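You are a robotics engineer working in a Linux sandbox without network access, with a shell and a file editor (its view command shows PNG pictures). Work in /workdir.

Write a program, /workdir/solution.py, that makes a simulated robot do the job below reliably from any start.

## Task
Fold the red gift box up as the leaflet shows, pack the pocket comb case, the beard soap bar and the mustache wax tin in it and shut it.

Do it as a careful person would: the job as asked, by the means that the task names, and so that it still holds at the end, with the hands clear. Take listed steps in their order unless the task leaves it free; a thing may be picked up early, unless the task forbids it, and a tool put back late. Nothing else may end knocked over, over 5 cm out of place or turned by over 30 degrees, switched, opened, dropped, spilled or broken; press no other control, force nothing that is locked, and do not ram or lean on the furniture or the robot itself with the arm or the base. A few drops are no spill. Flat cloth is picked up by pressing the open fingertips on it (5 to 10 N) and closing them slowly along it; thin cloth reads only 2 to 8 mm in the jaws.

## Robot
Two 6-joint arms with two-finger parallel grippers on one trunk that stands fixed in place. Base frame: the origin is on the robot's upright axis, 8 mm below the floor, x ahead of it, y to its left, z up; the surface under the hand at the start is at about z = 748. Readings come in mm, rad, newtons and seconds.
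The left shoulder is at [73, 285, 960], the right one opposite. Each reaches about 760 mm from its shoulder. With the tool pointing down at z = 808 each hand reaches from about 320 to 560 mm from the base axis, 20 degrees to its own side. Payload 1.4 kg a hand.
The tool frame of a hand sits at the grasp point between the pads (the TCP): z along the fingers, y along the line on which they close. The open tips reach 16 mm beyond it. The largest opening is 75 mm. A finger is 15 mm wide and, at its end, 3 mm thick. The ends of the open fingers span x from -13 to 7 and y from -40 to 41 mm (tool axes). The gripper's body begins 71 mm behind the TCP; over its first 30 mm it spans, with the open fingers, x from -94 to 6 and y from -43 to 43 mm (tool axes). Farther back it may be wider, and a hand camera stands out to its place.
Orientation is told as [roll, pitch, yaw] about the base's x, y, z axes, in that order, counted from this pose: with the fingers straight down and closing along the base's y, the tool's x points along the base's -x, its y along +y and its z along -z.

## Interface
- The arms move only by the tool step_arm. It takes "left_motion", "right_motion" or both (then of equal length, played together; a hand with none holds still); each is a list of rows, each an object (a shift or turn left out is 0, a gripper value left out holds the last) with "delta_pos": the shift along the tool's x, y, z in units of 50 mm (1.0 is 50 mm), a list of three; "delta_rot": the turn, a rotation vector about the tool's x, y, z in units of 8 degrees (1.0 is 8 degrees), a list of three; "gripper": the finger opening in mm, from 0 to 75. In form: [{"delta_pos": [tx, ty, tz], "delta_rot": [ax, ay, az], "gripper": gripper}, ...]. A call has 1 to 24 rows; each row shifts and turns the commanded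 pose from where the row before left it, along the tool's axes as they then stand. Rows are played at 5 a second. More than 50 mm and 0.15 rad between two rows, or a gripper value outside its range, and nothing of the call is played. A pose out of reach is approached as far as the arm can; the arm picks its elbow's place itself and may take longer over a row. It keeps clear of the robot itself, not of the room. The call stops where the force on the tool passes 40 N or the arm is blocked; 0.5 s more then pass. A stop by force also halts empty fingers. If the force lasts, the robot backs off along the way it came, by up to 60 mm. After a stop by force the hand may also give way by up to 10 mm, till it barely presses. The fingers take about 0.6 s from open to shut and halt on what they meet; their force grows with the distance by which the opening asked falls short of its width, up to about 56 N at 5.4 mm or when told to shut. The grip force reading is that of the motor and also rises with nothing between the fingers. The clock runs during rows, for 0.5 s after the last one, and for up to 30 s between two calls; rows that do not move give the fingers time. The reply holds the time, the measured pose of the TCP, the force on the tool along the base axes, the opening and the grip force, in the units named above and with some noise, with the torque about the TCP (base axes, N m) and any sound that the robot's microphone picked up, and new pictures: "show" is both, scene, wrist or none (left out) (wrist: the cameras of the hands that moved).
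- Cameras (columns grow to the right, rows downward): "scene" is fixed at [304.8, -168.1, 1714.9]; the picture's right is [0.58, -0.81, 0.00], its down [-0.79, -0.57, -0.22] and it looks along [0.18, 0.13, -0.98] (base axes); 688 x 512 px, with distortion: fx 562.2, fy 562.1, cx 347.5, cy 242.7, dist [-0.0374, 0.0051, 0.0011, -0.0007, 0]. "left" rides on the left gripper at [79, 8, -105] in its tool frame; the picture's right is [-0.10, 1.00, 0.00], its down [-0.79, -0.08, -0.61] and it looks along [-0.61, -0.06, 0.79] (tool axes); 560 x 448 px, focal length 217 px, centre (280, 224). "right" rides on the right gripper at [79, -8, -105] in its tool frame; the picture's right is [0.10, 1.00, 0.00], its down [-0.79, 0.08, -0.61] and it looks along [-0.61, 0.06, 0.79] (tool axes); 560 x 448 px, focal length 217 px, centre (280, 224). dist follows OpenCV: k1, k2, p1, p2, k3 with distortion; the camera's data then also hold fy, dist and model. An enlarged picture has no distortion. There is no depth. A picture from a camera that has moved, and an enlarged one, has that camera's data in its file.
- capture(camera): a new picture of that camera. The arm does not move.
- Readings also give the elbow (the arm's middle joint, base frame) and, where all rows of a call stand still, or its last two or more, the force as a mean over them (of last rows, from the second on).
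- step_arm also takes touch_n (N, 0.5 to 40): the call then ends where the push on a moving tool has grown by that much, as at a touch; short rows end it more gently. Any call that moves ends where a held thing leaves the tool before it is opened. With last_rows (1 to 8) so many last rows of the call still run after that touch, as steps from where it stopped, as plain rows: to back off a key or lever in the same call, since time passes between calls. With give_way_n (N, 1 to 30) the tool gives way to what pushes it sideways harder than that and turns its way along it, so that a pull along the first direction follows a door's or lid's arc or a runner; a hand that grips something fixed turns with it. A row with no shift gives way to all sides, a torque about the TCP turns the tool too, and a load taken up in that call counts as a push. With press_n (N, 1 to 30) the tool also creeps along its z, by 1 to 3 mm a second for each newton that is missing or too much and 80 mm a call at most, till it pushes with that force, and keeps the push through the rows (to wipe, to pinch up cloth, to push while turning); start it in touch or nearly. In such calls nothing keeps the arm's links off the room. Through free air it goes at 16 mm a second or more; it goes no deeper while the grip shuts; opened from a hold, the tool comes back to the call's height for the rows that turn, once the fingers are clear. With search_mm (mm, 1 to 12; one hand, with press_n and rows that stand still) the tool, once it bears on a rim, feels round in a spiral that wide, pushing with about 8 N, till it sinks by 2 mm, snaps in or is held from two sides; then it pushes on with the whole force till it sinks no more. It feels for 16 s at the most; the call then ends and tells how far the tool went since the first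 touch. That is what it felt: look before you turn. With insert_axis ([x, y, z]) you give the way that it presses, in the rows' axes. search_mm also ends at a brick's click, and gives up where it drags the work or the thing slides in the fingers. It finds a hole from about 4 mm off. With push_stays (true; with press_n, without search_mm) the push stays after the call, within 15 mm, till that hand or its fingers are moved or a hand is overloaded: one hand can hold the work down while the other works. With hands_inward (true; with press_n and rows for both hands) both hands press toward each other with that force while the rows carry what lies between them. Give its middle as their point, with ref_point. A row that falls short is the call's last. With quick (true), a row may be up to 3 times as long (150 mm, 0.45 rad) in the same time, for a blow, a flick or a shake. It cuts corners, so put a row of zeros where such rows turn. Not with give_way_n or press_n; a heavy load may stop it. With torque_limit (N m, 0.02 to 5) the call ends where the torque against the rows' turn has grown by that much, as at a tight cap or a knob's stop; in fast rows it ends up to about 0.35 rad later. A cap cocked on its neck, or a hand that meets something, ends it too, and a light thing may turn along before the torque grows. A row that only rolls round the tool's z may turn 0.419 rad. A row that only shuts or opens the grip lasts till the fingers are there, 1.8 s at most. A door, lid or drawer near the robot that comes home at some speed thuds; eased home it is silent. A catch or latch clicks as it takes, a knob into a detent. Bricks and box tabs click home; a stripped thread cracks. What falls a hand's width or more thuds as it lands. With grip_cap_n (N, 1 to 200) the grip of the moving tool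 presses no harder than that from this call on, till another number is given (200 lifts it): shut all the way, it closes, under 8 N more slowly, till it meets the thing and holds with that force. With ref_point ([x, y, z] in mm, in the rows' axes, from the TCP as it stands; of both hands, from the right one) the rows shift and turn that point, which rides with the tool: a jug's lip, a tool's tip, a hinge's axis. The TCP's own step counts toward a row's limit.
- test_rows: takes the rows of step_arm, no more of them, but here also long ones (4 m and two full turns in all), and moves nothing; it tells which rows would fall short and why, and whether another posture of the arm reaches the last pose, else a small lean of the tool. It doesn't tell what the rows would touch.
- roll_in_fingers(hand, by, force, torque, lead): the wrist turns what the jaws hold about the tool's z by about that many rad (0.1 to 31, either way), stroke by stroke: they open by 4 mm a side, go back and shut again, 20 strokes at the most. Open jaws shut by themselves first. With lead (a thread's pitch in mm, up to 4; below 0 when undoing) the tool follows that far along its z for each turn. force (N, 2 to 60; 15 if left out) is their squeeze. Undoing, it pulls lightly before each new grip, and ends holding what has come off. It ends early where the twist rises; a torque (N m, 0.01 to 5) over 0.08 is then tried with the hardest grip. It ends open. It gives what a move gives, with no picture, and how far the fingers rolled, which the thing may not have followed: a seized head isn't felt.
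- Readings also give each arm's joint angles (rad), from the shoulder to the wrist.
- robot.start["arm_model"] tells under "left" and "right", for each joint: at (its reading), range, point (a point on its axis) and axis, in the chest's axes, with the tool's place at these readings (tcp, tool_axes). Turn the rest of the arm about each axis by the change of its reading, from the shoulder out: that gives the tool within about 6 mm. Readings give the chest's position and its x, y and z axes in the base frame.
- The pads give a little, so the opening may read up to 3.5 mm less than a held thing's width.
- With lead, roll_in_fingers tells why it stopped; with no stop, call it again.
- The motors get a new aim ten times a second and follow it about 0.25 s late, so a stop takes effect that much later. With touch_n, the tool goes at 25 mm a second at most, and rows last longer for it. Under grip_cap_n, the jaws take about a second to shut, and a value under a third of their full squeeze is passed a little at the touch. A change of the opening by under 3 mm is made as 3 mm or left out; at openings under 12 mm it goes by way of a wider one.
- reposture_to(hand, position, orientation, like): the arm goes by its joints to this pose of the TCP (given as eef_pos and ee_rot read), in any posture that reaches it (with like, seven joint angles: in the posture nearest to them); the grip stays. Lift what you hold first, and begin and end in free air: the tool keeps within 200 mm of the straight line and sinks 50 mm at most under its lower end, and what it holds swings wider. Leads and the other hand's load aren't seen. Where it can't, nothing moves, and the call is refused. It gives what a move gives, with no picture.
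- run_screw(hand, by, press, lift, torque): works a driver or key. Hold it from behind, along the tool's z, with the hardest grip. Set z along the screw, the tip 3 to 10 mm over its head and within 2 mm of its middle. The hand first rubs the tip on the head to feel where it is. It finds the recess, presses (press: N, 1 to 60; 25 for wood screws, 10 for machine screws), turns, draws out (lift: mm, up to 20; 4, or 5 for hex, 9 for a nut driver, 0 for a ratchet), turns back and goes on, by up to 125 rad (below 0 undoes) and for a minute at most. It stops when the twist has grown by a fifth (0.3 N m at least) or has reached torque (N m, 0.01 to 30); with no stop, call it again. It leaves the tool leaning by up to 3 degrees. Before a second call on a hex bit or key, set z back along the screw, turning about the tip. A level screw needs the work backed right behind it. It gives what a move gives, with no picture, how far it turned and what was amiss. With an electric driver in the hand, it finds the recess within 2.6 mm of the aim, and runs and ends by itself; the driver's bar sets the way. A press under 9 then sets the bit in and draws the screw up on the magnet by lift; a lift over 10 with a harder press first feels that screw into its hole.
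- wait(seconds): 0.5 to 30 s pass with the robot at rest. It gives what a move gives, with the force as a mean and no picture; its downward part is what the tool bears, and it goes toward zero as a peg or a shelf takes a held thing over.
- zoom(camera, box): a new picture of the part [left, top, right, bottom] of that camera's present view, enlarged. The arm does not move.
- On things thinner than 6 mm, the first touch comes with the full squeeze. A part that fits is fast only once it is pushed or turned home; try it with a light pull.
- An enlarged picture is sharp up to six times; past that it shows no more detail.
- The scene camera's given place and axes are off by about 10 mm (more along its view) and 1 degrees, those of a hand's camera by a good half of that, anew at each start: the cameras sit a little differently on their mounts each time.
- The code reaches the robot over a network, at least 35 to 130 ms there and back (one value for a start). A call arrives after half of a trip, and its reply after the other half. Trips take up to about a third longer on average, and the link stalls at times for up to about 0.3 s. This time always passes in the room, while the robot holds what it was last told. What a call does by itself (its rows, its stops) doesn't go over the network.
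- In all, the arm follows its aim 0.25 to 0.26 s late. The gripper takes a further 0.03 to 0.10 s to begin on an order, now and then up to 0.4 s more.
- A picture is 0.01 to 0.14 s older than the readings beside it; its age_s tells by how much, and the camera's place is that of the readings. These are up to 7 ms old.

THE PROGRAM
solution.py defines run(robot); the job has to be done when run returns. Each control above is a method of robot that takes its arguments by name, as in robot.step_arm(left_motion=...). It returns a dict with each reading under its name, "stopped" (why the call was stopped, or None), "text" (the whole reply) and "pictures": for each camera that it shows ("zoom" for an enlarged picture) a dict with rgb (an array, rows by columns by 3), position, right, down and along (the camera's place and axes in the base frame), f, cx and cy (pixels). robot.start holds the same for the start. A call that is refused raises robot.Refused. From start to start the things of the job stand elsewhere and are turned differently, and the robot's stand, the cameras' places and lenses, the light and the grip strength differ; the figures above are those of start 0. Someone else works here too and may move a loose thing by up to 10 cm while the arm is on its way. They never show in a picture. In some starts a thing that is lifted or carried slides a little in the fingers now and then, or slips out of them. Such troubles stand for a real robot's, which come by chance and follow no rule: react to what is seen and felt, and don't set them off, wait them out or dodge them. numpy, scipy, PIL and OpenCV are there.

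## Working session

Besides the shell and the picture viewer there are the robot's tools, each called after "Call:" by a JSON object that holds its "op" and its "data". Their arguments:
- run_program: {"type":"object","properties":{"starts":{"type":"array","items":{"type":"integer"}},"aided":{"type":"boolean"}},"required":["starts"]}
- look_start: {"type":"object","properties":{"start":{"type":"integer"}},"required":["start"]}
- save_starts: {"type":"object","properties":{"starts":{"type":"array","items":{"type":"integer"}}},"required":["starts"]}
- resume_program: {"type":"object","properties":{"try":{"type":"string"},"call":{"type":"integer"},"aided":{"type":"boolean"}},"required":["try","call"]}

Start 0 reads:
time_s: 0.0
left_eef_pos: [273.9, 3.3, 960.4]
left_ee_rot: [-0.002, -0.011, -0.007]
left_wrist_force: [-0.4, 0.3, 0.4]
left_wrist_torque: [-0.03, 0.02, 0.01]
left_gripper_width: 74.9
left_gripper_force: 0.0
left_joint angles: [0.859, 0.468, 0.0, 1.321, 1.344, 1.578, 0.852]
left_elbow: [151.0, 195.0, 1196.0]
right_eef_pos: [280.5, -276.2, 1004.4]
right_ee_rot: [0.007, -0.004, 0.001]
right_wrist_force: [-0.2, 0.0, 0.3]
right_wrist_torque: [0.0, 0.0, -0.01]
right_gripper_width: 74.9
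right_gripper_force: 0.0
right_joint angles: [0.086, -0.026, 0.0, 1.752, 1.41, 1.564, 0.084]
right_elbow: [72.8, -299.0, 1224.2]
chest position: [0.2, -0.0, 959.9]
chest axes: [[1.0, 0.0, 0.0], [0.0, 1.0, 0.0], [0.0, 0.0, 1.0]]
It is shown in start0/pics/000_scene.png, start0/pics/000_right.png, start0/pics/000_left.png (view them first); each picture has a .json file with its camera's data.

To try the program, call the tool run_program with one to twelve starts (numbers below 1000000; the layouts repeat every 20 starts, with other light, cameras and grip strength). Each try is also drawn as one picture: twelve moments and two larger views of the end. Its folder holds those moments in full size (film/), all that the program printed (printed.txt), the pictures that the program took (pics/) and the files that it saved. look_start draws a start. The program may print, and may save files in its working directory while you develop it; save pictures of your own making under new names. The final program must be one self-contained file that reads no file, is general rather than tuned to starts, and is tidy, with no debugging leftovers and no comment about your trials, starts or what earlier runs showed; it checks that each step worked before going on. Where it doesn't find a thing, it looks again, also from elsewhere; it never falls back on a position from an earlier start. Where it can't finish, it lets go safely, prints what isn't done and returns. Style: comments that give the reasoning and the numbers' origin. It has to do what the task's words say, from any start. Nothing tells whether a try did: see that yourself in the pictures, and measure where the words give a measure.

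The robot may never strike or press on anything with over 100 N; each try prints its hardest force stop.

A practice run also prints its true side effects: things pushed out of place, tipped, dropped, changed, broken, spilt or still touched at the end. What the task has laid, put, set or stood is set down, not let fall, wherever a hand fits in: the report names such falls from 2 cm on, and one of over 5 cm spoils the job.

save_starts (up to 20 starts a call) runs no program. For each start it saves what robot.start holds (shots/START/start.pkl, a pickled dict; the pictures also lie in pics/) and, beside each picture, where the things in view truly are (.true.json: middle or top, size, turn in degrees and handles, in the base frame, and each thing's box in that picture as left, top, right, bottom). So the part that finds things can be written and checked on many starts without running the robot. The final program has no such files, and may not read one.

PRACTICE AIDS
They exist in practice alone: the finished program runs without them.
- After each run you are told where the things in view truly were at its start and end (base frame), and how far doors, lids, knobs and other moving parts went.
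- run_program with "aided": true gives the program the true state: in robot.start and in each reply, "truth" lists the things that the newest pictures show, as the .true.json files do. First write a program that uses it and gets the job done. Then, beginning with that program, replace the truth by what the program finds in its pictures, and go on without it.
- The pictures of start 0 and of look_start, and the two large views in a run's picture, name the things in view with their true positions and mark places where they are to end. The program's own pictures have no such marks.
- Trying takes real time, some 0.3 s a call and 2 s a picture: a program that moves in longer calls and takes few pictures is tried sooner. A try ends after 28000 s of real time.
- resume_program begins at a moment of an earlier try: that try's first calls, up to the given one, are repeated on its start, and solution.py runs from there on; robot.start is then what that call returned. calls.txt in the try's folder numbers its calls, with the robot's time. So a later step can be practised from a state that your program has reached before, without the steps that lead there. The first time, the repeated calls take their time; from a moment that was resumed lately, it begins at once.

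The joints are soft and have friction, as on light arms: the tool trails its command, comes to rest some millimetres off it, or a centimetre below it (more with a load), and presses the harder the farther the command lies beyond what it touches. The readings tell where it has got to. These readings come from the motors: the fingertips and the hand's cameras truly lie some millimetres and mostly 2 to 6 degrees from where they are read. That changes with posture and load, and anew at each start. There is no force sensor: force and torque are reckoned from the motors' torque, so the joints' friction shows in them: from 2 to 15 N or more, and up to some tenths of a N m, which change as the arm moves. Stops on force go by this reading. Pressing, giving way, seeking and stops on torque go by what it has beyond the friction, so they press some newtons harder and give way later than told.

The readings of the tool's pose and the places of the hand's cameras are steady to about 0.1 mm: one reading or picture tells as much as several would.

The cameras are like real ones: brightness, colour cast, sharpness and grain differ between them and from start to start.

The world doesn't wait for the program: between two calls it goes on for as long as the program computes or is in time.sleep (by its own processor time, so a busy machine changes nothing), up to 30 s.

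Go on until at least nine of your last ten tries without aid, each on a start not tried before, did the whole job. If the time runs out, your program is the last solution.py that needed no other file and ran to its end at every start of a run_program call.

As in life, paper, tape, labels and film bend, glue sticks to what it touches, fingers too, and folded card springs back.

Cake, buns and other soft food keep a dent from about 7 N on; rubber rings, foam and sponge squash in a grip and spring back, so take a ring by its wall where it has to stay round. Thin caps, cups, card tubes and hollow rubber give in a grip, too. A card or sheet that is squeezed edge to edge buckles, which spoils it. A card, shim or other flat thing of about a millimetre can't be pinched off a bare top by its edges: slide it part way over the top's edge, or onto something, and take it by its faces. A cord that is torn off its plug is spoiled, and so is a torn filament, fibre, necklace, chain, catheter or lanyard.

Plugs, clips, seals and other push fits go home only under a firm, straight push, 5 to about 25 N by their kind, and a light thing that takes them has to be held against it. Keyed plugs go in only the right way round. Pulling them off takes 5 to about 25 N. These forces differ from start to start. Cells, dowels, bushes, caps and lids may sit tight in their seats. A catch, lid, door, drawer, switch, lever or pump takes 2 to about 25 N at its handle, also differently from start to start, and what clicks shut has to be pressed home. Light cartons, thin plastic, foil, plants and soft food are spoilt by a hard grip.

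```bash
cd /workdir; ls -laR . | head -50; cat start0/pics/*.json; nproc; free -g; python3 -V
```

```text
.:
total 16
drwxr-xr-x  4 agent agent 4096 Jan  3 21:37 .
drwxr-xr-x 22 root  root  4096 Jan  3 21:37 ..
drwxr-xr-x  2 agent agent 4096 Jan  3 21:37 pics
drwxr-xr-x  3 agent agent 4096 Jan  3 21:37 start0

./pics:
total 8
drwxr-xr-x 2 agent agent 4096 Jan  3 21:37 .
drwxr-xr-x 4 agent agent 4096 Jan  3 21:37 ..

./start0:
total 12
drwxr-xr-x 3 agent agent 4096 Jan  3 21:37 .
drwxr-xr-x 4 agent agent 4096 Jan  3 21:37 ..
drwxr-xr-x 2 agent agent 4096 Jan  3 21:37 pics

./start0/pics:
total 1112
drwxr-xr-x 2 agent agent   4096 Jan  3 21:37 .
drwxr-xr-x 3 agent agent   4096 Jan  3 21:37 ..
-rw-r--r-- 1 agent agent    196 Jan  1  1970 000_left.json
-rw-r--r-- 1 agent agent 378092 Jan  1  1970 000_left.png
-rw-r--r-- 1 agent agent    193 Jan  1  1970 000_right.json
-rw-r--r-- 1 agent agent 322184 Jan  1  1970 000_right.png
-rw-r--r-- 1 agent agent    274 Jan  1  1970 000_scene.json
-rw-r--r-- 1 agent agent 412316 Jan  1  1970 000_scene.png
{"position": [193.8, 12.6, 1063.9], "right": [0.1024, 0.9947, -0.0019], "down": [0.7795, -0.0791, 0.6214], "along": [0.618, -0.0651, -0.7835], "f": 217.0, "cx": 280.0, "cy": 224.0, "age_s": 0.055}{"position": [200.5, -286.2, 1108.6], "right": [-0.1011, 0.9949, 0.006], "down": [0.784, 0.076, 0.6161], "along": [0.6125, 0.0669, -0.7876], "f": 217.0, "cx": 280.0, "cy": 224.0, "age_s": 0.03}{"position": [304.8, -168.1, 1714.9], "right": [0.5821, -0.8131, 0.0], "down": [-0.7932, -0.5679, -0.22], "along": [0.1789, 0.1281, -0.9755], "f": 562.2, "cx": 347.5, "cy": 242.7, "fy": 562.1, "dist": [-0.0374, 0.0051, 0.0011, -0.0007, 0], "model": "radial", "age_s": 0.105}2
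               total        used        free      shared  buff/cache   available
Mem:               3           0           3           0           0           3
Swap:              0           0           0
Python 3.13.15
```

View /workdir/start0/pics/000_scene.png

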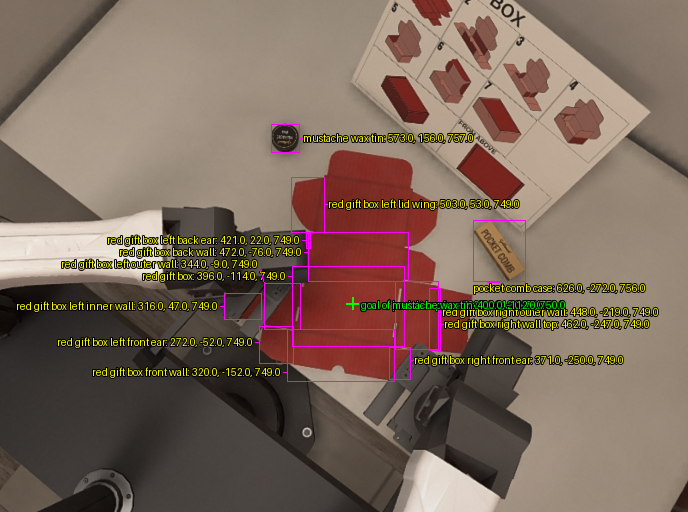

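View /workdir/start0/pics/000_right.png

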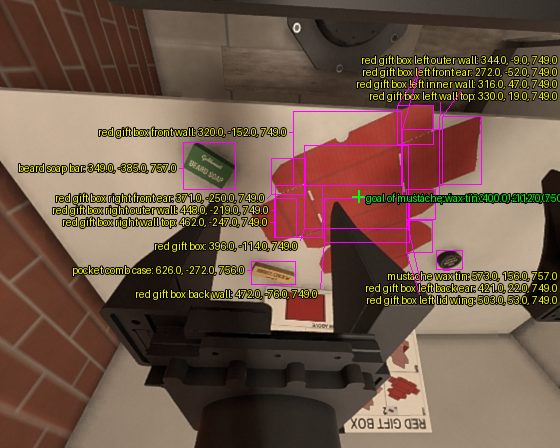

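View /workdir/start0/pics/000_left.png

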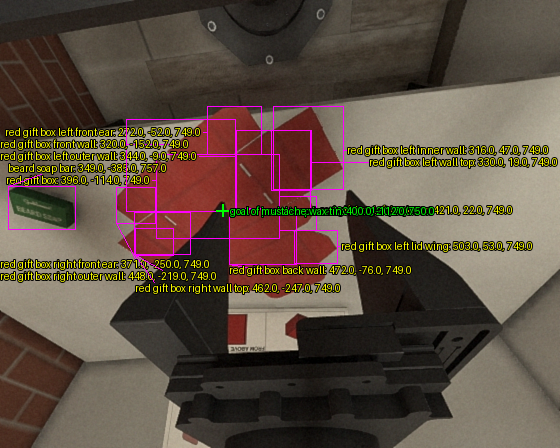

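Call:
{"op": "save_starts", "data": {"starts": [0,1,2,3,4,5,6,7,8,9,10,11,12,13,14,15,16,17,18,19]}}

```text
shots/0: start.pkl, pics/000_scene.true.json, pics/000_right.true.json, pics/000_left.true.json
shots/1: start.pkl, pics/000_scene.true.json, pics/000_right.true.json, pics/000_left.true.json
shots/2: start.pkl, pics/000_scene.true.json, pics/000_right.true.json, pics/000_left.true.json
shots/3: start.pkl, pics/000_scene.true.json, pics/000_right.true.json, pics/000_left.true.json
shots/4: start.pkl, pics/000_scene.true.json, pics/000_right.true.json, pics/000_left.true.json
shots/5: start.pkl, pics/000_scene.true.json, pics/000_right.true.json, pics/000_left.true.json
shots/6: start.pkl, pics/000_scene.true.json, pics/000_right.true.json, pics/000_left.true.json
shots/7: start.pkl, pics/000_scene.true.json, pics/000_right.true.json, pics/000_left.true.json
shots/8: start.pkl, pics/000_scene.true.json, pics/000_right.true.json, pics/000_left.true.json
shots/9: start.pkl, pics/000_scene.true.json, pics/000_right.true.json, pics/000_left.true.json
shots/10: start.pkl, pics/000_scene.true.json, pics/000_right.true.json, pics/000_left.true.json
shots/11: start.pkl, pics/000_scene.true.json, pics/000_right.true.json, pics/000_left.true.json
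shots/12: start.pkl, pics/000_scene.true.json, pics/000_right.true.json, pics/000_left.true.json
shots/13: start.pkl, pics/000_scene.true.json, pics/000_right.true.json, pics/000_left.true.json
shots/14: start.pkl, pics/000_scene.true.json, pics/000_right.true.json, pics/000_left.true.json
shots/15: start.pkl, pics/000_scene.true.json, pics/000_right.true.json, pics/000_left.true.json
shots/16: start.pkl, pics/000_scene.true.json, pics/000_right.true.json, pics/000_left.true.json
shots/17: start.pkl, pics/000_scene.true.json, pics/000_right.true.json, pics/000_left.true.json
shots/18: start.pkl, pics/000_scene.true.json, pics/000_right.true.json, pics/000_left.true.json
shots/19: start.pkl, pics/000_scene.true.json, pics/000_right.true.json, pics/000_left.true.json
```

Call:
{"op": "look_start", "data": {"start": 1}}

```text
time_s: 0.0
left_eef_pos: [272.8, 20.1, 951.8]
left_ee_rot: [-0.002, -0.009, -0.007]
left_wrist_force: [-0.3, 0.7, -0.4]
left_wrist_torque: [-0.02, -0.04, -0.02]
left_gripper_width: 75.0
left_gripper_force: 0.1
left_joint angles: [0.831, 0.414, 0.0, 1.433, 1.286, 1.576, 0.826]
left_elbow: [145.0, 207.0, 1201.9]
right_eef_pos: [368.5, -295.6, 951.0]
right_ee_rot: [0.005, -0.007, 0.014]
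right_wrist_force: [0.4, -0.3, 0.1]
right_wrist_torque: [-0.02, 0.0, 0.0]
right_gripper_width: 75.0
right_gripper_force: 0.0
right_joint angles: [0.012, 0.305, 0.0, 1.585, 1.244, 1.566, -0.002]
right_elbow: [159.0, -299.0, 1211.9]
chest position: [-0.1, -0.1, 959.9]
chest axes: [[1.0, -0.0005, 0.0], [0.0005, 1.0, 0.0], [0.0, 0.0, 1.0]]
pictures: runs/002_start1/pics/000_scene.png, runs/002_start1/pics/000_right.png, runs/002_start1/pics/000_left.png
```

```bash
cd /workdir; ls shots/0 shots/0/pics; cat shots/0/pics/000_scene.true.json; python3 -c "
import pickle
d=pickle.load(open('shots/0/start.pkl','rb'))
for k,v in d.items():
    if k!='pictures': print(k,v)
for k,v in d['pictures'].items(): print(k,{a:(b if a!='rgb' else b.shape) for a,b in v.items()})
"; pip list 2>/dev/null
```

```text
shots/0:
pics
start.pkl

shots/0/pics:
000_left.json
000_left.png
000_left.true.json
000_right.json
000_right.png
000_right.true.json
000_scene.json
000_scene.png
000_scene.true.json
{"time_s": 0.0, "things": [{"name": "red gift box", "centre": [396.0, -114.0, 749.0], "size": [176.0, 112.0, 2.0], "yaw": -63.0, "tilt": 0, "foot_top_z": [748.0, 750.0], "box": [292, 266, 404, 346]}, {"name": "pocket comb case", "centre": [626.0, -272.0, 756.0], "size": [105.0, 34.0, 16.0], "yaw": -112.0, "tilt": 0, "foot_top_z": [748.0, 764.0], "box": [473, 220, 525, 281]}, {"name": "red gift box inside", "top": [400.0, -112.0, 750.0], "size": [137.0, 86.0], "yaw": -63.0}, {"name": "beard soap bar", "centre": [349.0, -385.0, 757.0], "size": [72.0, 46.0, 19.0], "yaw": 56.0, "tilt": 0, "foot_top_z": [748.0, 767.0]}, {"name": "mustache wax tin", "centre": [573.0, 156.0, 757.0], "size": [51.0, 51.0, 18.0], "yaw": 122.0, "tilt": 0, "foot_top_z": [748.0, 766.0], "box": [271, 124, 299, 152]}, {"name": "red gift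 box left wall top", "centre": [330.0, 19.0, 749.0], "moves": "turns", "axis": [0.89, 0.45, 0.0], "pivot": [331.0, 17.0, 749.0], "now": 0.0, "shut_open": [90.0, 0.0]}, {"name": "red gift box left inner wall", "centre": [316.0, 47.0, 749.0], "handles": [[306.0, 66.0, 749.0]], "moves": "turns", "axis": [0.89, 0.45, 0.0], "pivot": [329.0, 21.0, 749.0], "now": 0.0, "shut_open": [90.0, 0.0], "box": [224, 293, 261, 319]}, {"name": "red gift box left front ear", "centre": [272.0, -52.0, 749.0], "handles": [[267.0, -33.0, 749.0]], "moves": "turns", "axis": [0.89, 0.45, 0.0], "pivot": [281.0, -75.0, 749.0], "now": -0.0, "shut_open": [90.0, 0.0], "box": [259, 326, 293, 363]}, {"name": "red gift box left outer wall", "centre": [344.0, -9.0, 749.0], "moves": "turns", "axis": [0.89, 0.45, 0.0], "pivot": [357.0, -35.0, 749.0], "now": -0.0, "shut_open": [90.0, 0.0], "box": [264, 283, 300, 329]}, {"name": "red gift box left back ear", "centre": [421.0, 22.0, 749.0], "handles": [[409.0, 38.0, 749.0]], "moves": "turns", "axis": [0.89, 0.45, 0.0], "pivot": [434.0, 1.0, 749.0], "now": 0.0, "shut_open": [90.0, 0.0], "box": [306, 233, 310, 248]}, {"name": "red gift box front wall", "centre": [320.0, -152.0, 749.0], "moves": "turns", "axis": [-0.45, 0.89, 0.0], "pivot": [346.0, -139.0, 749.0], "now": 0.0, "shut_open": [90.0, 0.0], "box": [287, 329, 394, 381]}, {"name": "red gift box right front ear", "centre": [371.0, -250.0, 749.0], "handles": [[383.0, -266.0, 749.0]], "moves": "turns", "axis": [-0.89, -0.45, 0.0], "pivot": [358.0, -229.0, 749.0], "now": -0.0, "shut_open": [90.0, 0.0], "box": [389, 347, 410, 379]}, {"name": "red gift box back wall", "centre": [472.0, -76.0, 749.0], "moves": "turns", "axis": [0.45, -0.89, 0.0], "pivot": [446.0, -89.0, 749.0], "now": -0.0, "shut_open": [90.0, 0.0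], "box": [308, 232, 408, 281]}, {"name": "red gift box right outer wall", "centre": [448.0, -219.0, 749.0], "moves": "turns", "axis": [-0.89, -0.45, 0.0], "pivot": [435.0, -193.0, 749.0], "now": -0.0, "shut_open": [90.0, 0.0], "box": [395, 281, 438, 349]}, {"name": "red gift box left lid wing", "centre": [503.0, 53.0, 749.0], "handles": [[504.0, 77.0, 749.0]], "moves": "turns", "axis": [0.89, 0.45, 0.0], "pivot": [511.0, 33.0, 749.0], "now": 0.0, "shut_open": [90.0, 0.0], "box": [291, 177, 324, 232]}, {"name": "red gift box right wall top", "centre": [462.0, -247.0, 749.0], "moves": "turns", "axis": [-0.89, -0.45, 0.0], "pivot": [461.0, -245.0, 749.0], "now": 0.0, "shut_open": [90.0, 0.0], "box": [429, 288, 440, 350]}]}stopped None
text time_s: 0.0
left_eef_pos: [273.9, 3.3, 960.4]
left_ee_rot: [-0.002, -0.011, -0.007]
left_wrist_force: [-0.4, 0.3, 0.4]
left_wrist_torque: [-0.03, 0.02, 0.01]
left_gripper_width: 74.9
left_gripper_force: 0.0
left_joint angles: [0.859, 0.468, 0.0, 1.321, 1.344, 1.578, 0.852]
left_elbow: [151.0, 195.0, 1196.0]
right_eef_pos: [280.5, -276.2, 1004.4]
right_ee_rot: [0.007, -0.004, 0.001]
right_wrist_force: [-0.2, 0.0, 0.3]
right_wrist_torque: [0.0, 0.0, -0.01]
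right_gripper_width: 74.9
right_gripper_force: 0.0
right_joint angles: [0.086, -0.026, 0.0, 1.752, 1.41, 1.564, 0.084]
right_elbow: [72.8, -299.0, 1224.2]
chest position: [0.2, -0.0, 959.9]
chest axes: [[1.0, 0.0, 0.0], [0.0, 1.0, 0.0], [0.0, 0.0, 1.0]]
time_s 0.0
left_eef_pos [273.9, 3.3, 960.4]
left_ee_rot [-0.002, -0.011, -0.007]
left_wrist_force [-0.4, 0.3, 0.4]
left_wrist_torque [-0.03, 0.02, 0.01]
left_gripper_width 74.9
left_gripper_force 0.0
left_joint angles [0.859, 0.468, 0.0, 1.321, 1.344, 1.578, 0.852]
left_elbow [151.0, 195.0, 1196.0]
right_eef_pos [280.5, -276.2, 1004.4]
right_ee_rot [0.007, -0.004, 0.001]
right_wrist_force [-0.2, 0.0, 0.3]
right_wrist_torque [0.0, 0.0, -0.01]
right_gripper_width 74.9
right_gripper_force 0.0
right_joint angles [0.086, -0.026, 0.0, 1.752, 1.41, 1.564, 0.084]
right_elbow [72.8, -299.0, 1224.2]
chest position [0.2, -0.0, 959.9]
chest axes [[1.0, 0.0, 0.0], [0.0, 1.0, 0.0], [0.0, 0.0, 1.0]]
arm_model {'left': {'at': [0.85835, 0.46757, 0.0, 1.32156, 1.34373, 1.5776, 0.8519], 'range': [[-2.58309, 3.01942], [-1.53589, 2.05949], [0.0, 0.0], [0.03491, 3.05433], [-1.53589, 1.53589], [0.03491, 3.10669], [-2.05949, 2.05949]], 'point': [[60.0, 300.0, -40.9], [73.1, 284.8, 0.0], [73.1, 284.8, 0.0], [150.8, 194.8, 235.7], [315.7, 4.0, 241.2], [342.0, -26.4, 167.5], [316.5, 3.4, 131.9]], 'axis': [[0.0, 0.0, -1.0], [0.7568, 0.6537, 0.0], [0.0, 0.0, 0.0], [0.7568, 0.6537, 0.0], [0.7568, 0.6537, 0.0], [0.6537, -0.7567, 0.0087], [-0.0109, 0.0021, 0.9999]], 'slides': [False, False, False, False, False, False, False], 'tcp': [273.9, 3.4, 0.4], 'tool_axes': [[-0.9999, 0.0063, -0.0109], [0.0064, 1.0, -0.002], [0.0109, -0.0021, -0.9999]]}, 'right': {'at': [0.08535, -0.02548, 0.0, 1.75301, 1.40988, 1.56382, 0.0829], 'range': [[-2.58309, 3.01942], [-1.53589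, 2.05949], [0.0, 0.0], [0.03491, 3.05433], [-1.53589, 1.53589], [0.03491, 3.10669], [-2.05949, 2.05949]], 'point': [[60.0, -300.0, -40.9], [79.9, -298.3, 0.0], [79.9, -298.3, 0.0], [73.2, -298.8, 263.9], [323.7, -277.4, 285.0], [363.3, -274.0, 211.1], [324.1, -277.1, 175.7]], 'axis': [[0.0, 0.0, 1.0], [-0.0853, 0.9964, 0.0], [0.0, 0.0, 0.0], [-0.0853, 0.9964, 0.0], [-0.0853, 0.9964, 0.0], [-0.9964, -0.0853, -0.0043], [0.0037, 0.0073, -1.0]], 'slides': [False, False, False, False, False, False, False], 'tcp': [280.6, -276.3, 44.5], 'tool_axes': [[-1.0, -0.0024, -0.0038], [-0.0024, 1.0, 0.0073], [0.0037, 0.0073, -1.0]]}}
scene {'position': array([ 304.8, -168.1, 1714.9]), 'right': array([ 0.5821, -0.8131,  0.    ]), 'down': array([-0.7932, -0.5679, -0.22  ]), 'along': array([ 0.1789,  0.1281, -0.9755]), 'f': 562.2, 'cx': 347.5, 'cy': 242.7, 'fy': 562.1, 'dist': array([-0.0374,  0.0051,  0.0011, -0.0007,  0.    ]), 'model': 'radial', 'age_s': 0.105, 'rgb': (512, 688, 3)}
right {'position': array([ 200.5, -286.2, 1108.6]), 'right': array([-0.1011,  0.9949,  0.006 ]), 'down': array([0.784 , 0.076 , 0.6161]), 'along': array([ 0.6125,  0.0669, -0.7876]), 'f': 217.0, 'cx': 280.0, 'cy': 224.0, 'age_s': 0.03, 'rgb': (448, 560, 3)}
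left {'position': array([ 193.8,   12.6, 1063.9]), 'right': array([ 0.1024,  0.9947, -0.0019]), 'down': array([ 0.7795, -0.0791,  0.6214]), 'along': array([ 0.618 , -0.0651, -0.7835]), 'f': 217.0, 'cx': 280.0, 'cy': 224.0, 'age_s': 0.055, 'rgb': (448, 560, 3)}
```

```bash
cd /workdir; mkdir -p v; python3 -c "
from PIL import Image
for g in range(0,20,6):
    M=Image.new('RGB',(688*3,512*2))
    for i in range(6):
        if g+i<20: M.paste(Image.open(f'shots/{g+i}/pics/000_scene.png'),((i%3)*688,(i//3)*512))
    M.save(f'v/m{g}.png')
"
```

```text
(no output)
```

View /workdir/v/m0.png

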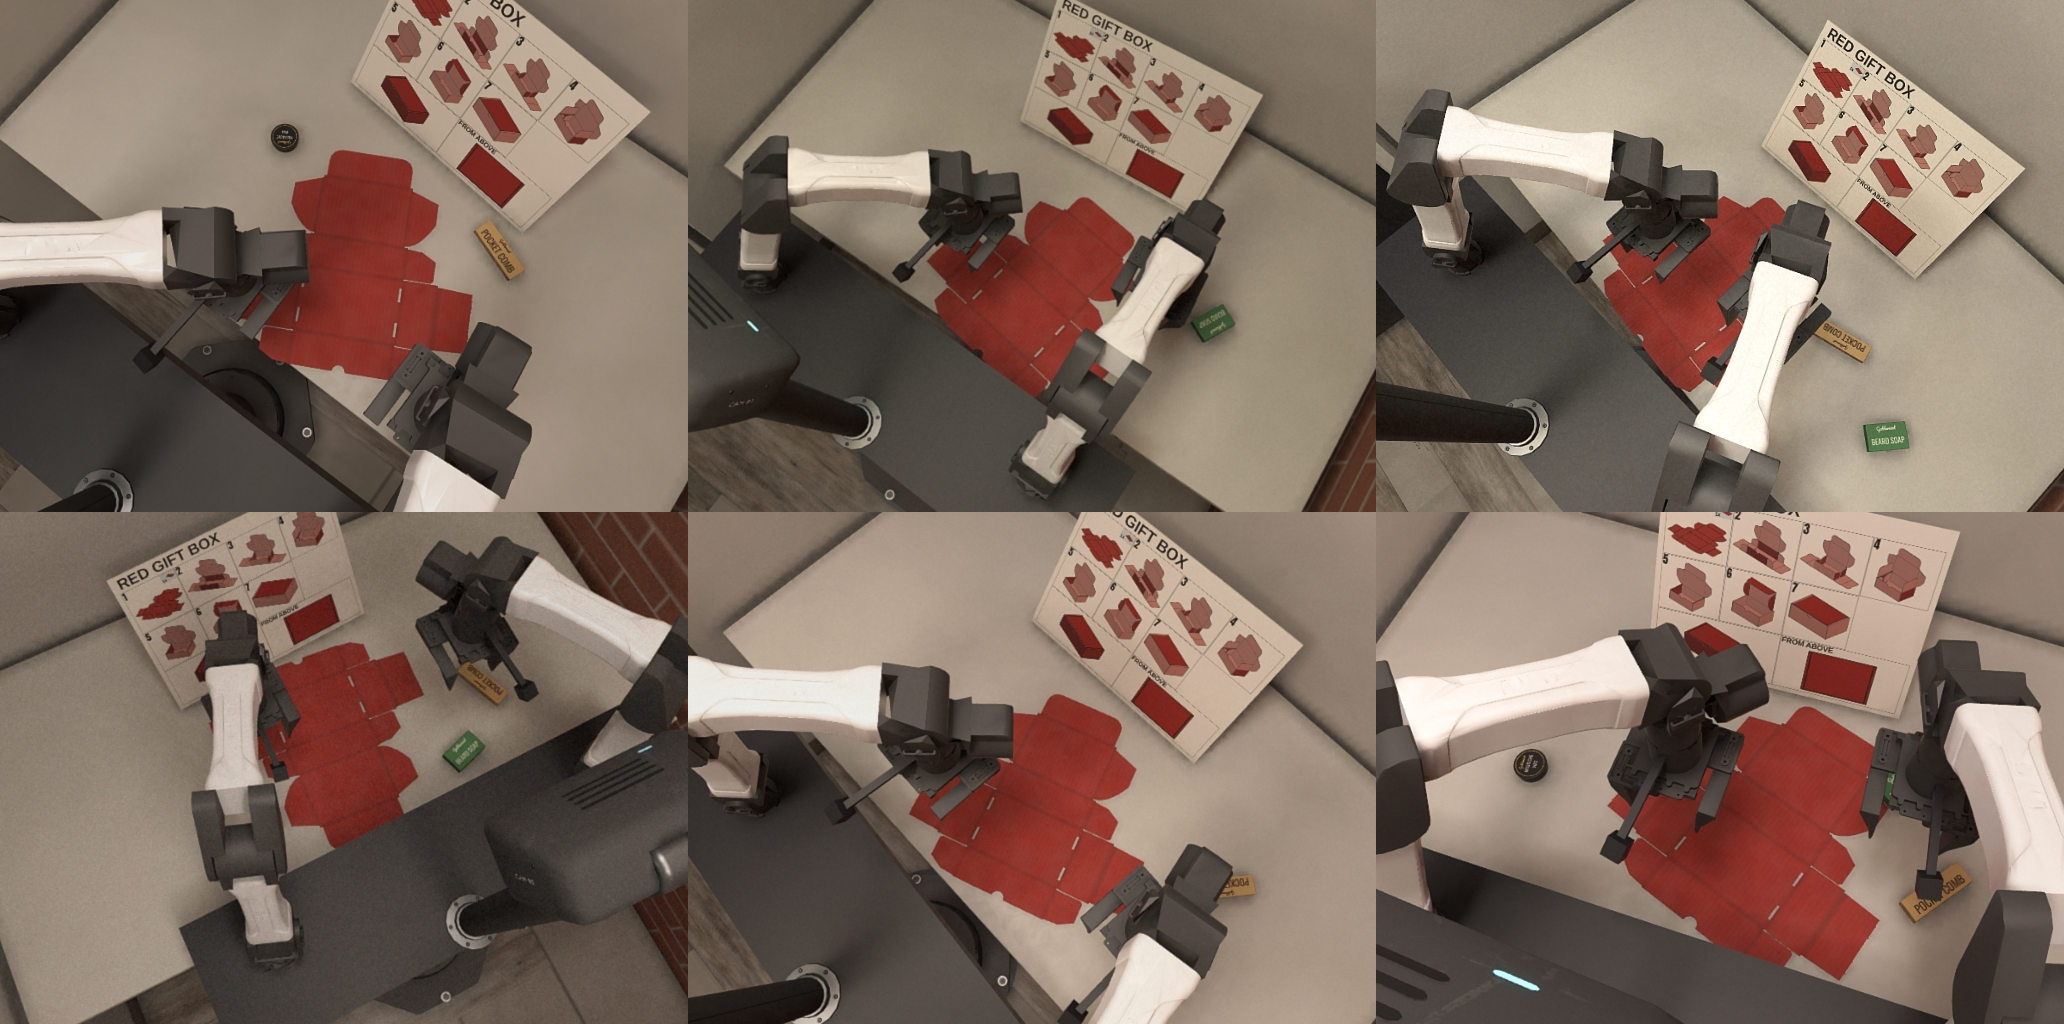

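```bash
cd /workdir; python3 -c "
import json,pickle
for s in range(20):
    T={}
    for c in ['scene','left','right']:
        for t in json.load(open(f'shots/{s}/pics/000_{c}.true.json'))['things']: T[t['name']]=t
    d=pickle.load(open(f'shots/{s}/start.pkl','rb'))
    print(s,'cam',d['pictures']['scene']['position'],round(d['pictures']['scene']['f']), 'L',d['left_eef_pos'],'R',d['right_eef_pos'])
    print('   ',' | '.join(f\"{n.split()[-2]} {T[n]['centre']} {T[n]['size']} {T[n]['yaw']}\".replace('.0','') for n in ['red gift box','pocket comb case','beard soap bar','mustache wax tin'] if n in T), 'front', T.get('red gift box front wall',{}).get('pivot'))
    if s in (0,3,5): print([n for n in T])
"
```

```text
0 cam [ 304.8 -168.1 1714.9] 562 L [273.9, 3.3, 960.4] R [280.5, -276.2, 1004.4]
    gift [396, -114, 749] [176, 112, 2] -63 | comb [626, -272, 756] [105, 34, 16] -112 | soap [349, -385, 757] [72, 46, 19] 56 | wax [573, 156, 757] [51, 51, 18] 122 front [346.0, -139.0, 749.0]
['red gift box', 'pocket comb case', 'red gift box inside', 'beard soap bar', 'mustache wax tin', 'red gift box left wall top', 'red gift box left inner wall', 'red gift box left front ear', 'red gift box left outer wall', 'red gift box left back ear', 'red gift box front wall', 'red gift box right front ear', 'red gift box back wall', 'red gift box right outer wall', 'red gift box left lid wing', 'red gift box right wall top']
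1 cam [  46.4 -294.8 2073.3] 683 L [272.8, 20.1, 951.8] R [368.5, -295.6, 951.0]
    gift [290, -95, 741] [176, 112, 2] -98 | comb [489, -337, 748] [105, 34, 16] -169 | soap [489, -420, 749] [72, 46, 19] 154 | wax [392, 210, 749] [51, 51, 18] 49 front [235.0, -88.0, 741.0]
2 cam [ 168.2 -256.  1771.4] 550 L [271.1, 36.5, 951.1] R [291.3, -162.6, 979.3]
    gift [294, -11, 740] [176, 112, 2] -96 | comb [451, -274, 747] [105, 34, 16] 103 | soap [376, -442, 749] [72, 46, 19] -41 | wax [416, 338, 748] [51, 51, 18] 178 front [239.0, -5.0, 740.0]
3 cam [  -9.8  226.6 2009.3] 683 L [354.2, 176.2, 953.3] R [290.3, -163.0, 1015.4]
    gift [444, 45, 742] [176, 112, 2] 85 | comb [342, -272, 749] [105, 34, 16] 20 | soap [234, -167, 751] [72, 46, 19] -73 | wax [283, 230, 750] [51, 51, 18] 34 front None
['red gift box', 'pocket comb case', 'red gift box inside', 'beard soap bar', 'mustache wax tin', 'red gift box right back ear', 'red gift box right lid wing', 'red gift box right outer wall', 'red gift box right wall top', 'red gift box right inner wall', 'red gift box back wall', 'red gift box lid', 'red gift box right front ear', 'red gift box tuck flap', 'red gift box left back ear', 'red gift box left lid wing']
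4 cam [ 253.2 -148.3 1763.1] 596 L [257.0, 89.3, 1005.3] R [321.1, -229.1, 969.0]
    gift [353, -10, 733] [176, 112, 2] -66 | comb [558, -299, 740] [105, 34, 16] 145 | soap [425, -281, 742] [72, 46, 19] 122 | wax [389, 324, 741] [51, 51, 18] -144 front [302.0, -33.0, 733.0]
5 cam [  32.8  -97.8 1692.4] 683 L [270.3, 46.7, 951.9] R [326.4, -220.8, 951.1]
    gift [305, -30, 741] [176, 112, 2] -110 | comb [344, -309, 748] [105, 34, 16] -39 | soap [491, -230, 750] [72, 46, 19] -38 | wax [349, 317, 749] [51, 51, 18] 9 front [253.0, -11.0, 741.0]
['red gift box', 'pocket comb case', 'red gift box inside', 'beard soap bar', 'mustache wax tin', 'red gift box left front ear', 'red gift box right back ear', 'red gift box front wall', 'red gift box left outer wall', 'red gift box right inner wall', 'red gift box right wall top', 'red gift box left wall top', 'red gift box right outer wall', 'red gift box right lid wing', 'red gift box left inner wall', 'red gift box left back ear']
6 cam [ 198.2  -10.8 1833.4] 564 L [316.7, 102.3, 979.5] R [352.9, -173.6, 945.3]
    gift [292, -52, 735] [176, 112, 2] -46 | comb [551, -173, 742] [105, 34, 16] 141 | soap [529, -365, 743] [72, 46, 19] -5 | wax [248, 356, 743] [51, 51, 18] -156 front [252.0, -91.0, 735.0]
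7 cam [ 133.5 -198.9 1802.2] 646 L [311.4, 116.9, 958.9] R [256.1, -472.4, 1006.6]
    gift [339, 69, 748] [176, 112, 2] -112 | comb [513, -251, 755] [105, 34, 16] -8 | soap [342, -277, 756] [72, 46, 19] -62 | wax [469, 218, 757] [51, 51, 18] -138 front [287.0, 90.0, 748.0]
8 cam [ 241.8 -230.8 1793.6] 594 L [273.1, 26.9, 950.9] R [333.6, -324.1, 991.1]
    gift [429, -61, 740] [176, 112, 2] -110 | comb [557, -470, 747] [105, 34, 16] -111 | soap [263, -482, 748] [72, 46, 19] 108 | wax [470, 219, 748] [51, 51, 18] 149 front [376.0, -42.0, 740.0]
9 cam [ 272.  -136.1 1708.2] 526 L [301.6, 145.6, 996.9] R [302.9, -141.0, 976.6]
    gift [417, 44, 731] [176, 112, 2] -138 | comb [534, -263, 738] [105, 34, 16] 2 | soap [413, -228, 740] [72, 46, 19] 131 | wax [418, 331, 739] [51, 51, 18] 18 front [380.0, 86.0, 731.0]
10 cam [ 250.  -214.4 1734.4] 456 L [295.3, 154.5, 1011.8] R [310.6, -118.5, 958.5]
    gift [346, 60, 748] [176, 112, 2] -110 | comb [451, -203, 755] [105, 34, 16] -157 | soap [345, -346, 756] [72, 46, 19] -72 | wax [405, 336, 756] [51, 51, 18] -1 front [294.0, 80.0, 748.0]
11 cam [ -57.4 -370.  2026. ] 683 L [273.4, 9.6, 946.6] R [276.0, -280.3, 944.4]
    gift [309, -145, 735] [176, 112, 2] -131 | comb [465, -308, 744] [105, 34, 16] -64 | soap [317, -315, 746] [72, 46, 19] 86 | wax [392, 194, 743] [51, 51, 18] 111 front [267.0, -108.0, 735.0]
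12 cam [ 162.8 -193.6 1749.2] 420 L [315.3, 100.3, 981.1] R [353.5, -263.8, 954.4]
    gift [315, -67, 744] [176, 112, 2] -98 | comb [261, -258, 753] [105, 34, 16] -108 | soap [401, -245, 752] [72, 46, 19] 18 | wax [325, 319, 752] [51, 51, 18] -61 front None
13 cam [ 224.4  305.3 1818.3] 374 L [252.1, 101.6, 1022.3] R [318.8, -98.7, 959.6]
    gift [328, 72, 749] [176, 112, 2] -101 | comb [502, -202, 756] [105, 34, 16] 141 | soap [301, -310, 758] [72, 46, 19] 112 | wax [292, 377, 757] [51, 51, 18] 29 front [272.0, 82.0, 749.0]
14 cam [ 134.4 -154.1 1789.5] 552 L [273.9, -2.9, 955.2] R [265.1, -290.3, 952.7]
    gift [298, -159, 744] [176, 112, 2] -97 | comb [478, -444, 751] [105, 34, 16] 73 | soap [292, -422, 752] [72, 46, 19] 68 | wax [326, 195, 752] [51, 51, 18] -111 front [242.0, -153.0, 744.0]
15 cam [  30.6 -325.6 2003.8] 683 L [316.1, 104.6, 944.4] R [314.6, -110.1, 977.1]
    gift [421, 48, 733] [176, 112, 2] 8 | comb [533, -148, 740] [105, 34, 16] 154 | soap [408, -253, 741] [72, 46, 19] -169 | wax [220, 203, 741] [51, 51, 18] 91 front [429.0, -8.0, 733.0]
16 cam [ 261.5 -114.2 1777.2] 556 L [269.7, 38.7, 989.5] R [308.2, -245.0, 952.3]
    gift [409, -161, 743] [176, 112, 2] -93 | comb [537, -378, 750] [105, 34, 16] -38 | soap [374, -323, 754] [72, 46, 19] -62 | wax [380, 244, 751] [51, 51, 18] -89 front [353.0, -157.0, 743.0]
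17 cam [  47.6 -110.7 2067.4] 683 L [321.2, 88.9, 957.7] R [257.5, -95.0, 1022.8]
    gift [336, 39, 747] [176, 112, 2] -112 | comb [525, -216, 754] [105, 34, 16] 118 | soap [420, -346, 755] [72, 46, 19] 29 | wax [486, 344, 755] [51, 51, 18] 87 front [284.0, 60.0, 747.0]
18 cam [ 282.5  -54.  1766.5] 426 L [254.2, 96.8, 1013.8] R [353.7, -171.4, 951.4]
    gift [350, -30, 741] [176, 112, 2] -68 | comb [589, -249, 748] [105, 34, 16] 133 | soap [295, -218, 751] [72, 46, 19] -118 | wax [449, 312, 749] [51, 51, 18] 2 front [298.0, -51.0, 741.0]
19 cam [ 270.3 -214.3 1736.5] 491 L [269.2, 38.6, 953.2] R [281.5, -178.9, 1015.3]
    gift [467, -38, 741] [176, 112, 2] -26 | comb [472, -350, 748] [105, 34, 16] 34 | soap [339, -330, 749] [72, 46, 19] -79 | wax [354, 196, 749] [51, 51, 18] -78 front [442.0, -88.0, 741.0]
```

View /workdir/v/m6.png

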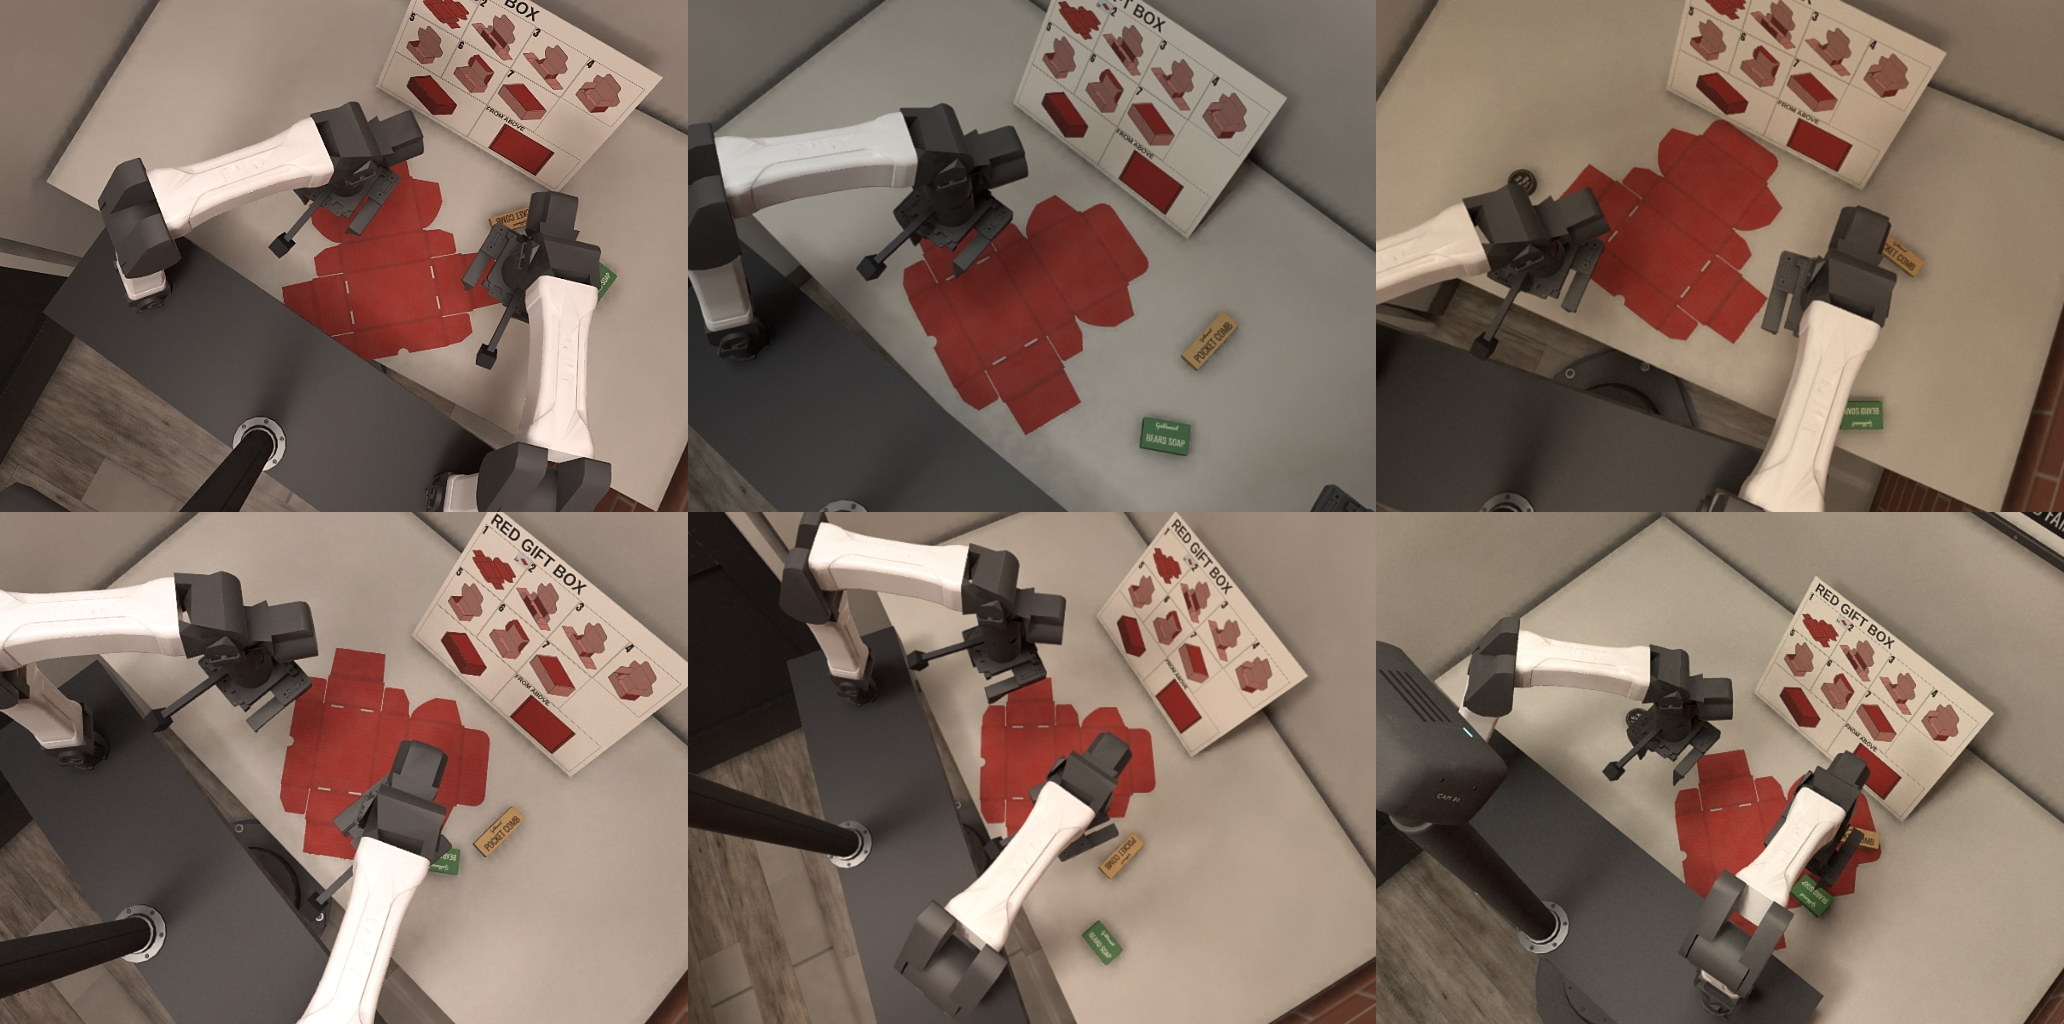

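```bash
cd /workdir; python3 -c "
from PIL import Image
M=Image.new('RGB',(516*4,384*2))
for i in range(8):
    M.paste(Image.open(f'shots/{12+i}/pics/000_scene.png').resize((516,384)),((i%4)*516,(i//4)*384))
M.save(f'v/m12.png')
"; python3 -c "
import importlib
for m in ['mujoco','pybullet','matplotlib','numba','torch','sklearn','skimage','scipy','cv2','numpy']:
    try: print(m, importlib.import_module(m).__version__)
    except Exception as e: print(m,'no')
"; which gcc g++ cc
cat > solution.py <<'E'
import numpy as np
def run(robot):
    print(robot.start.keys())
    print([a for a in dir(robot) if not a.startswith('_')])
    r=robot.step_arm(left_motion=[{"delta_pos":[0,0.9,0]}]*8,right_motion=[{"delta_pos":[0,-0.6,0]}]*8,show="both")
    print(r['text'])
    for t in r.get('truth',[]): print(t)
    r=robot.zoom(camera="scene",box=[400,0,688,280])
    print(r['text'], {k:(v if k!='rgb' else v.shape) for k,v in r['pictures']['zoom'].items()})
    robot.zoom(camera="scene",box=[440,20,580,130])
    robot.zoom(camera="scene",box=[540,100,680,210])
    robot.zoom(camera="scene",box=[420,70,590,200])
    robot.zoom(camera="scene",box=[240,120,540,380])
E
```

```text
mujoco 3.10.0
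pybullet no
matplotlib no
numba no
torch no
sklearn no
skimage no
scipy 1.16.1
cv2 4.12.0
numpy 2.3.5which: no gcc in (/usr/local/sbin:/usr/local/bin:/usr/sbin:/usr/bin:/sbin:/bin)
which: no g++ in (/usr/local/sbin:/usr/local/bin:/usr/sbin:/usr/bin:/sbin:/bin)
which: no cc in (/usr/local/sbin:/usr/local/bin:/usr/sbin:/usr/bin:/sbin:/bin)
```

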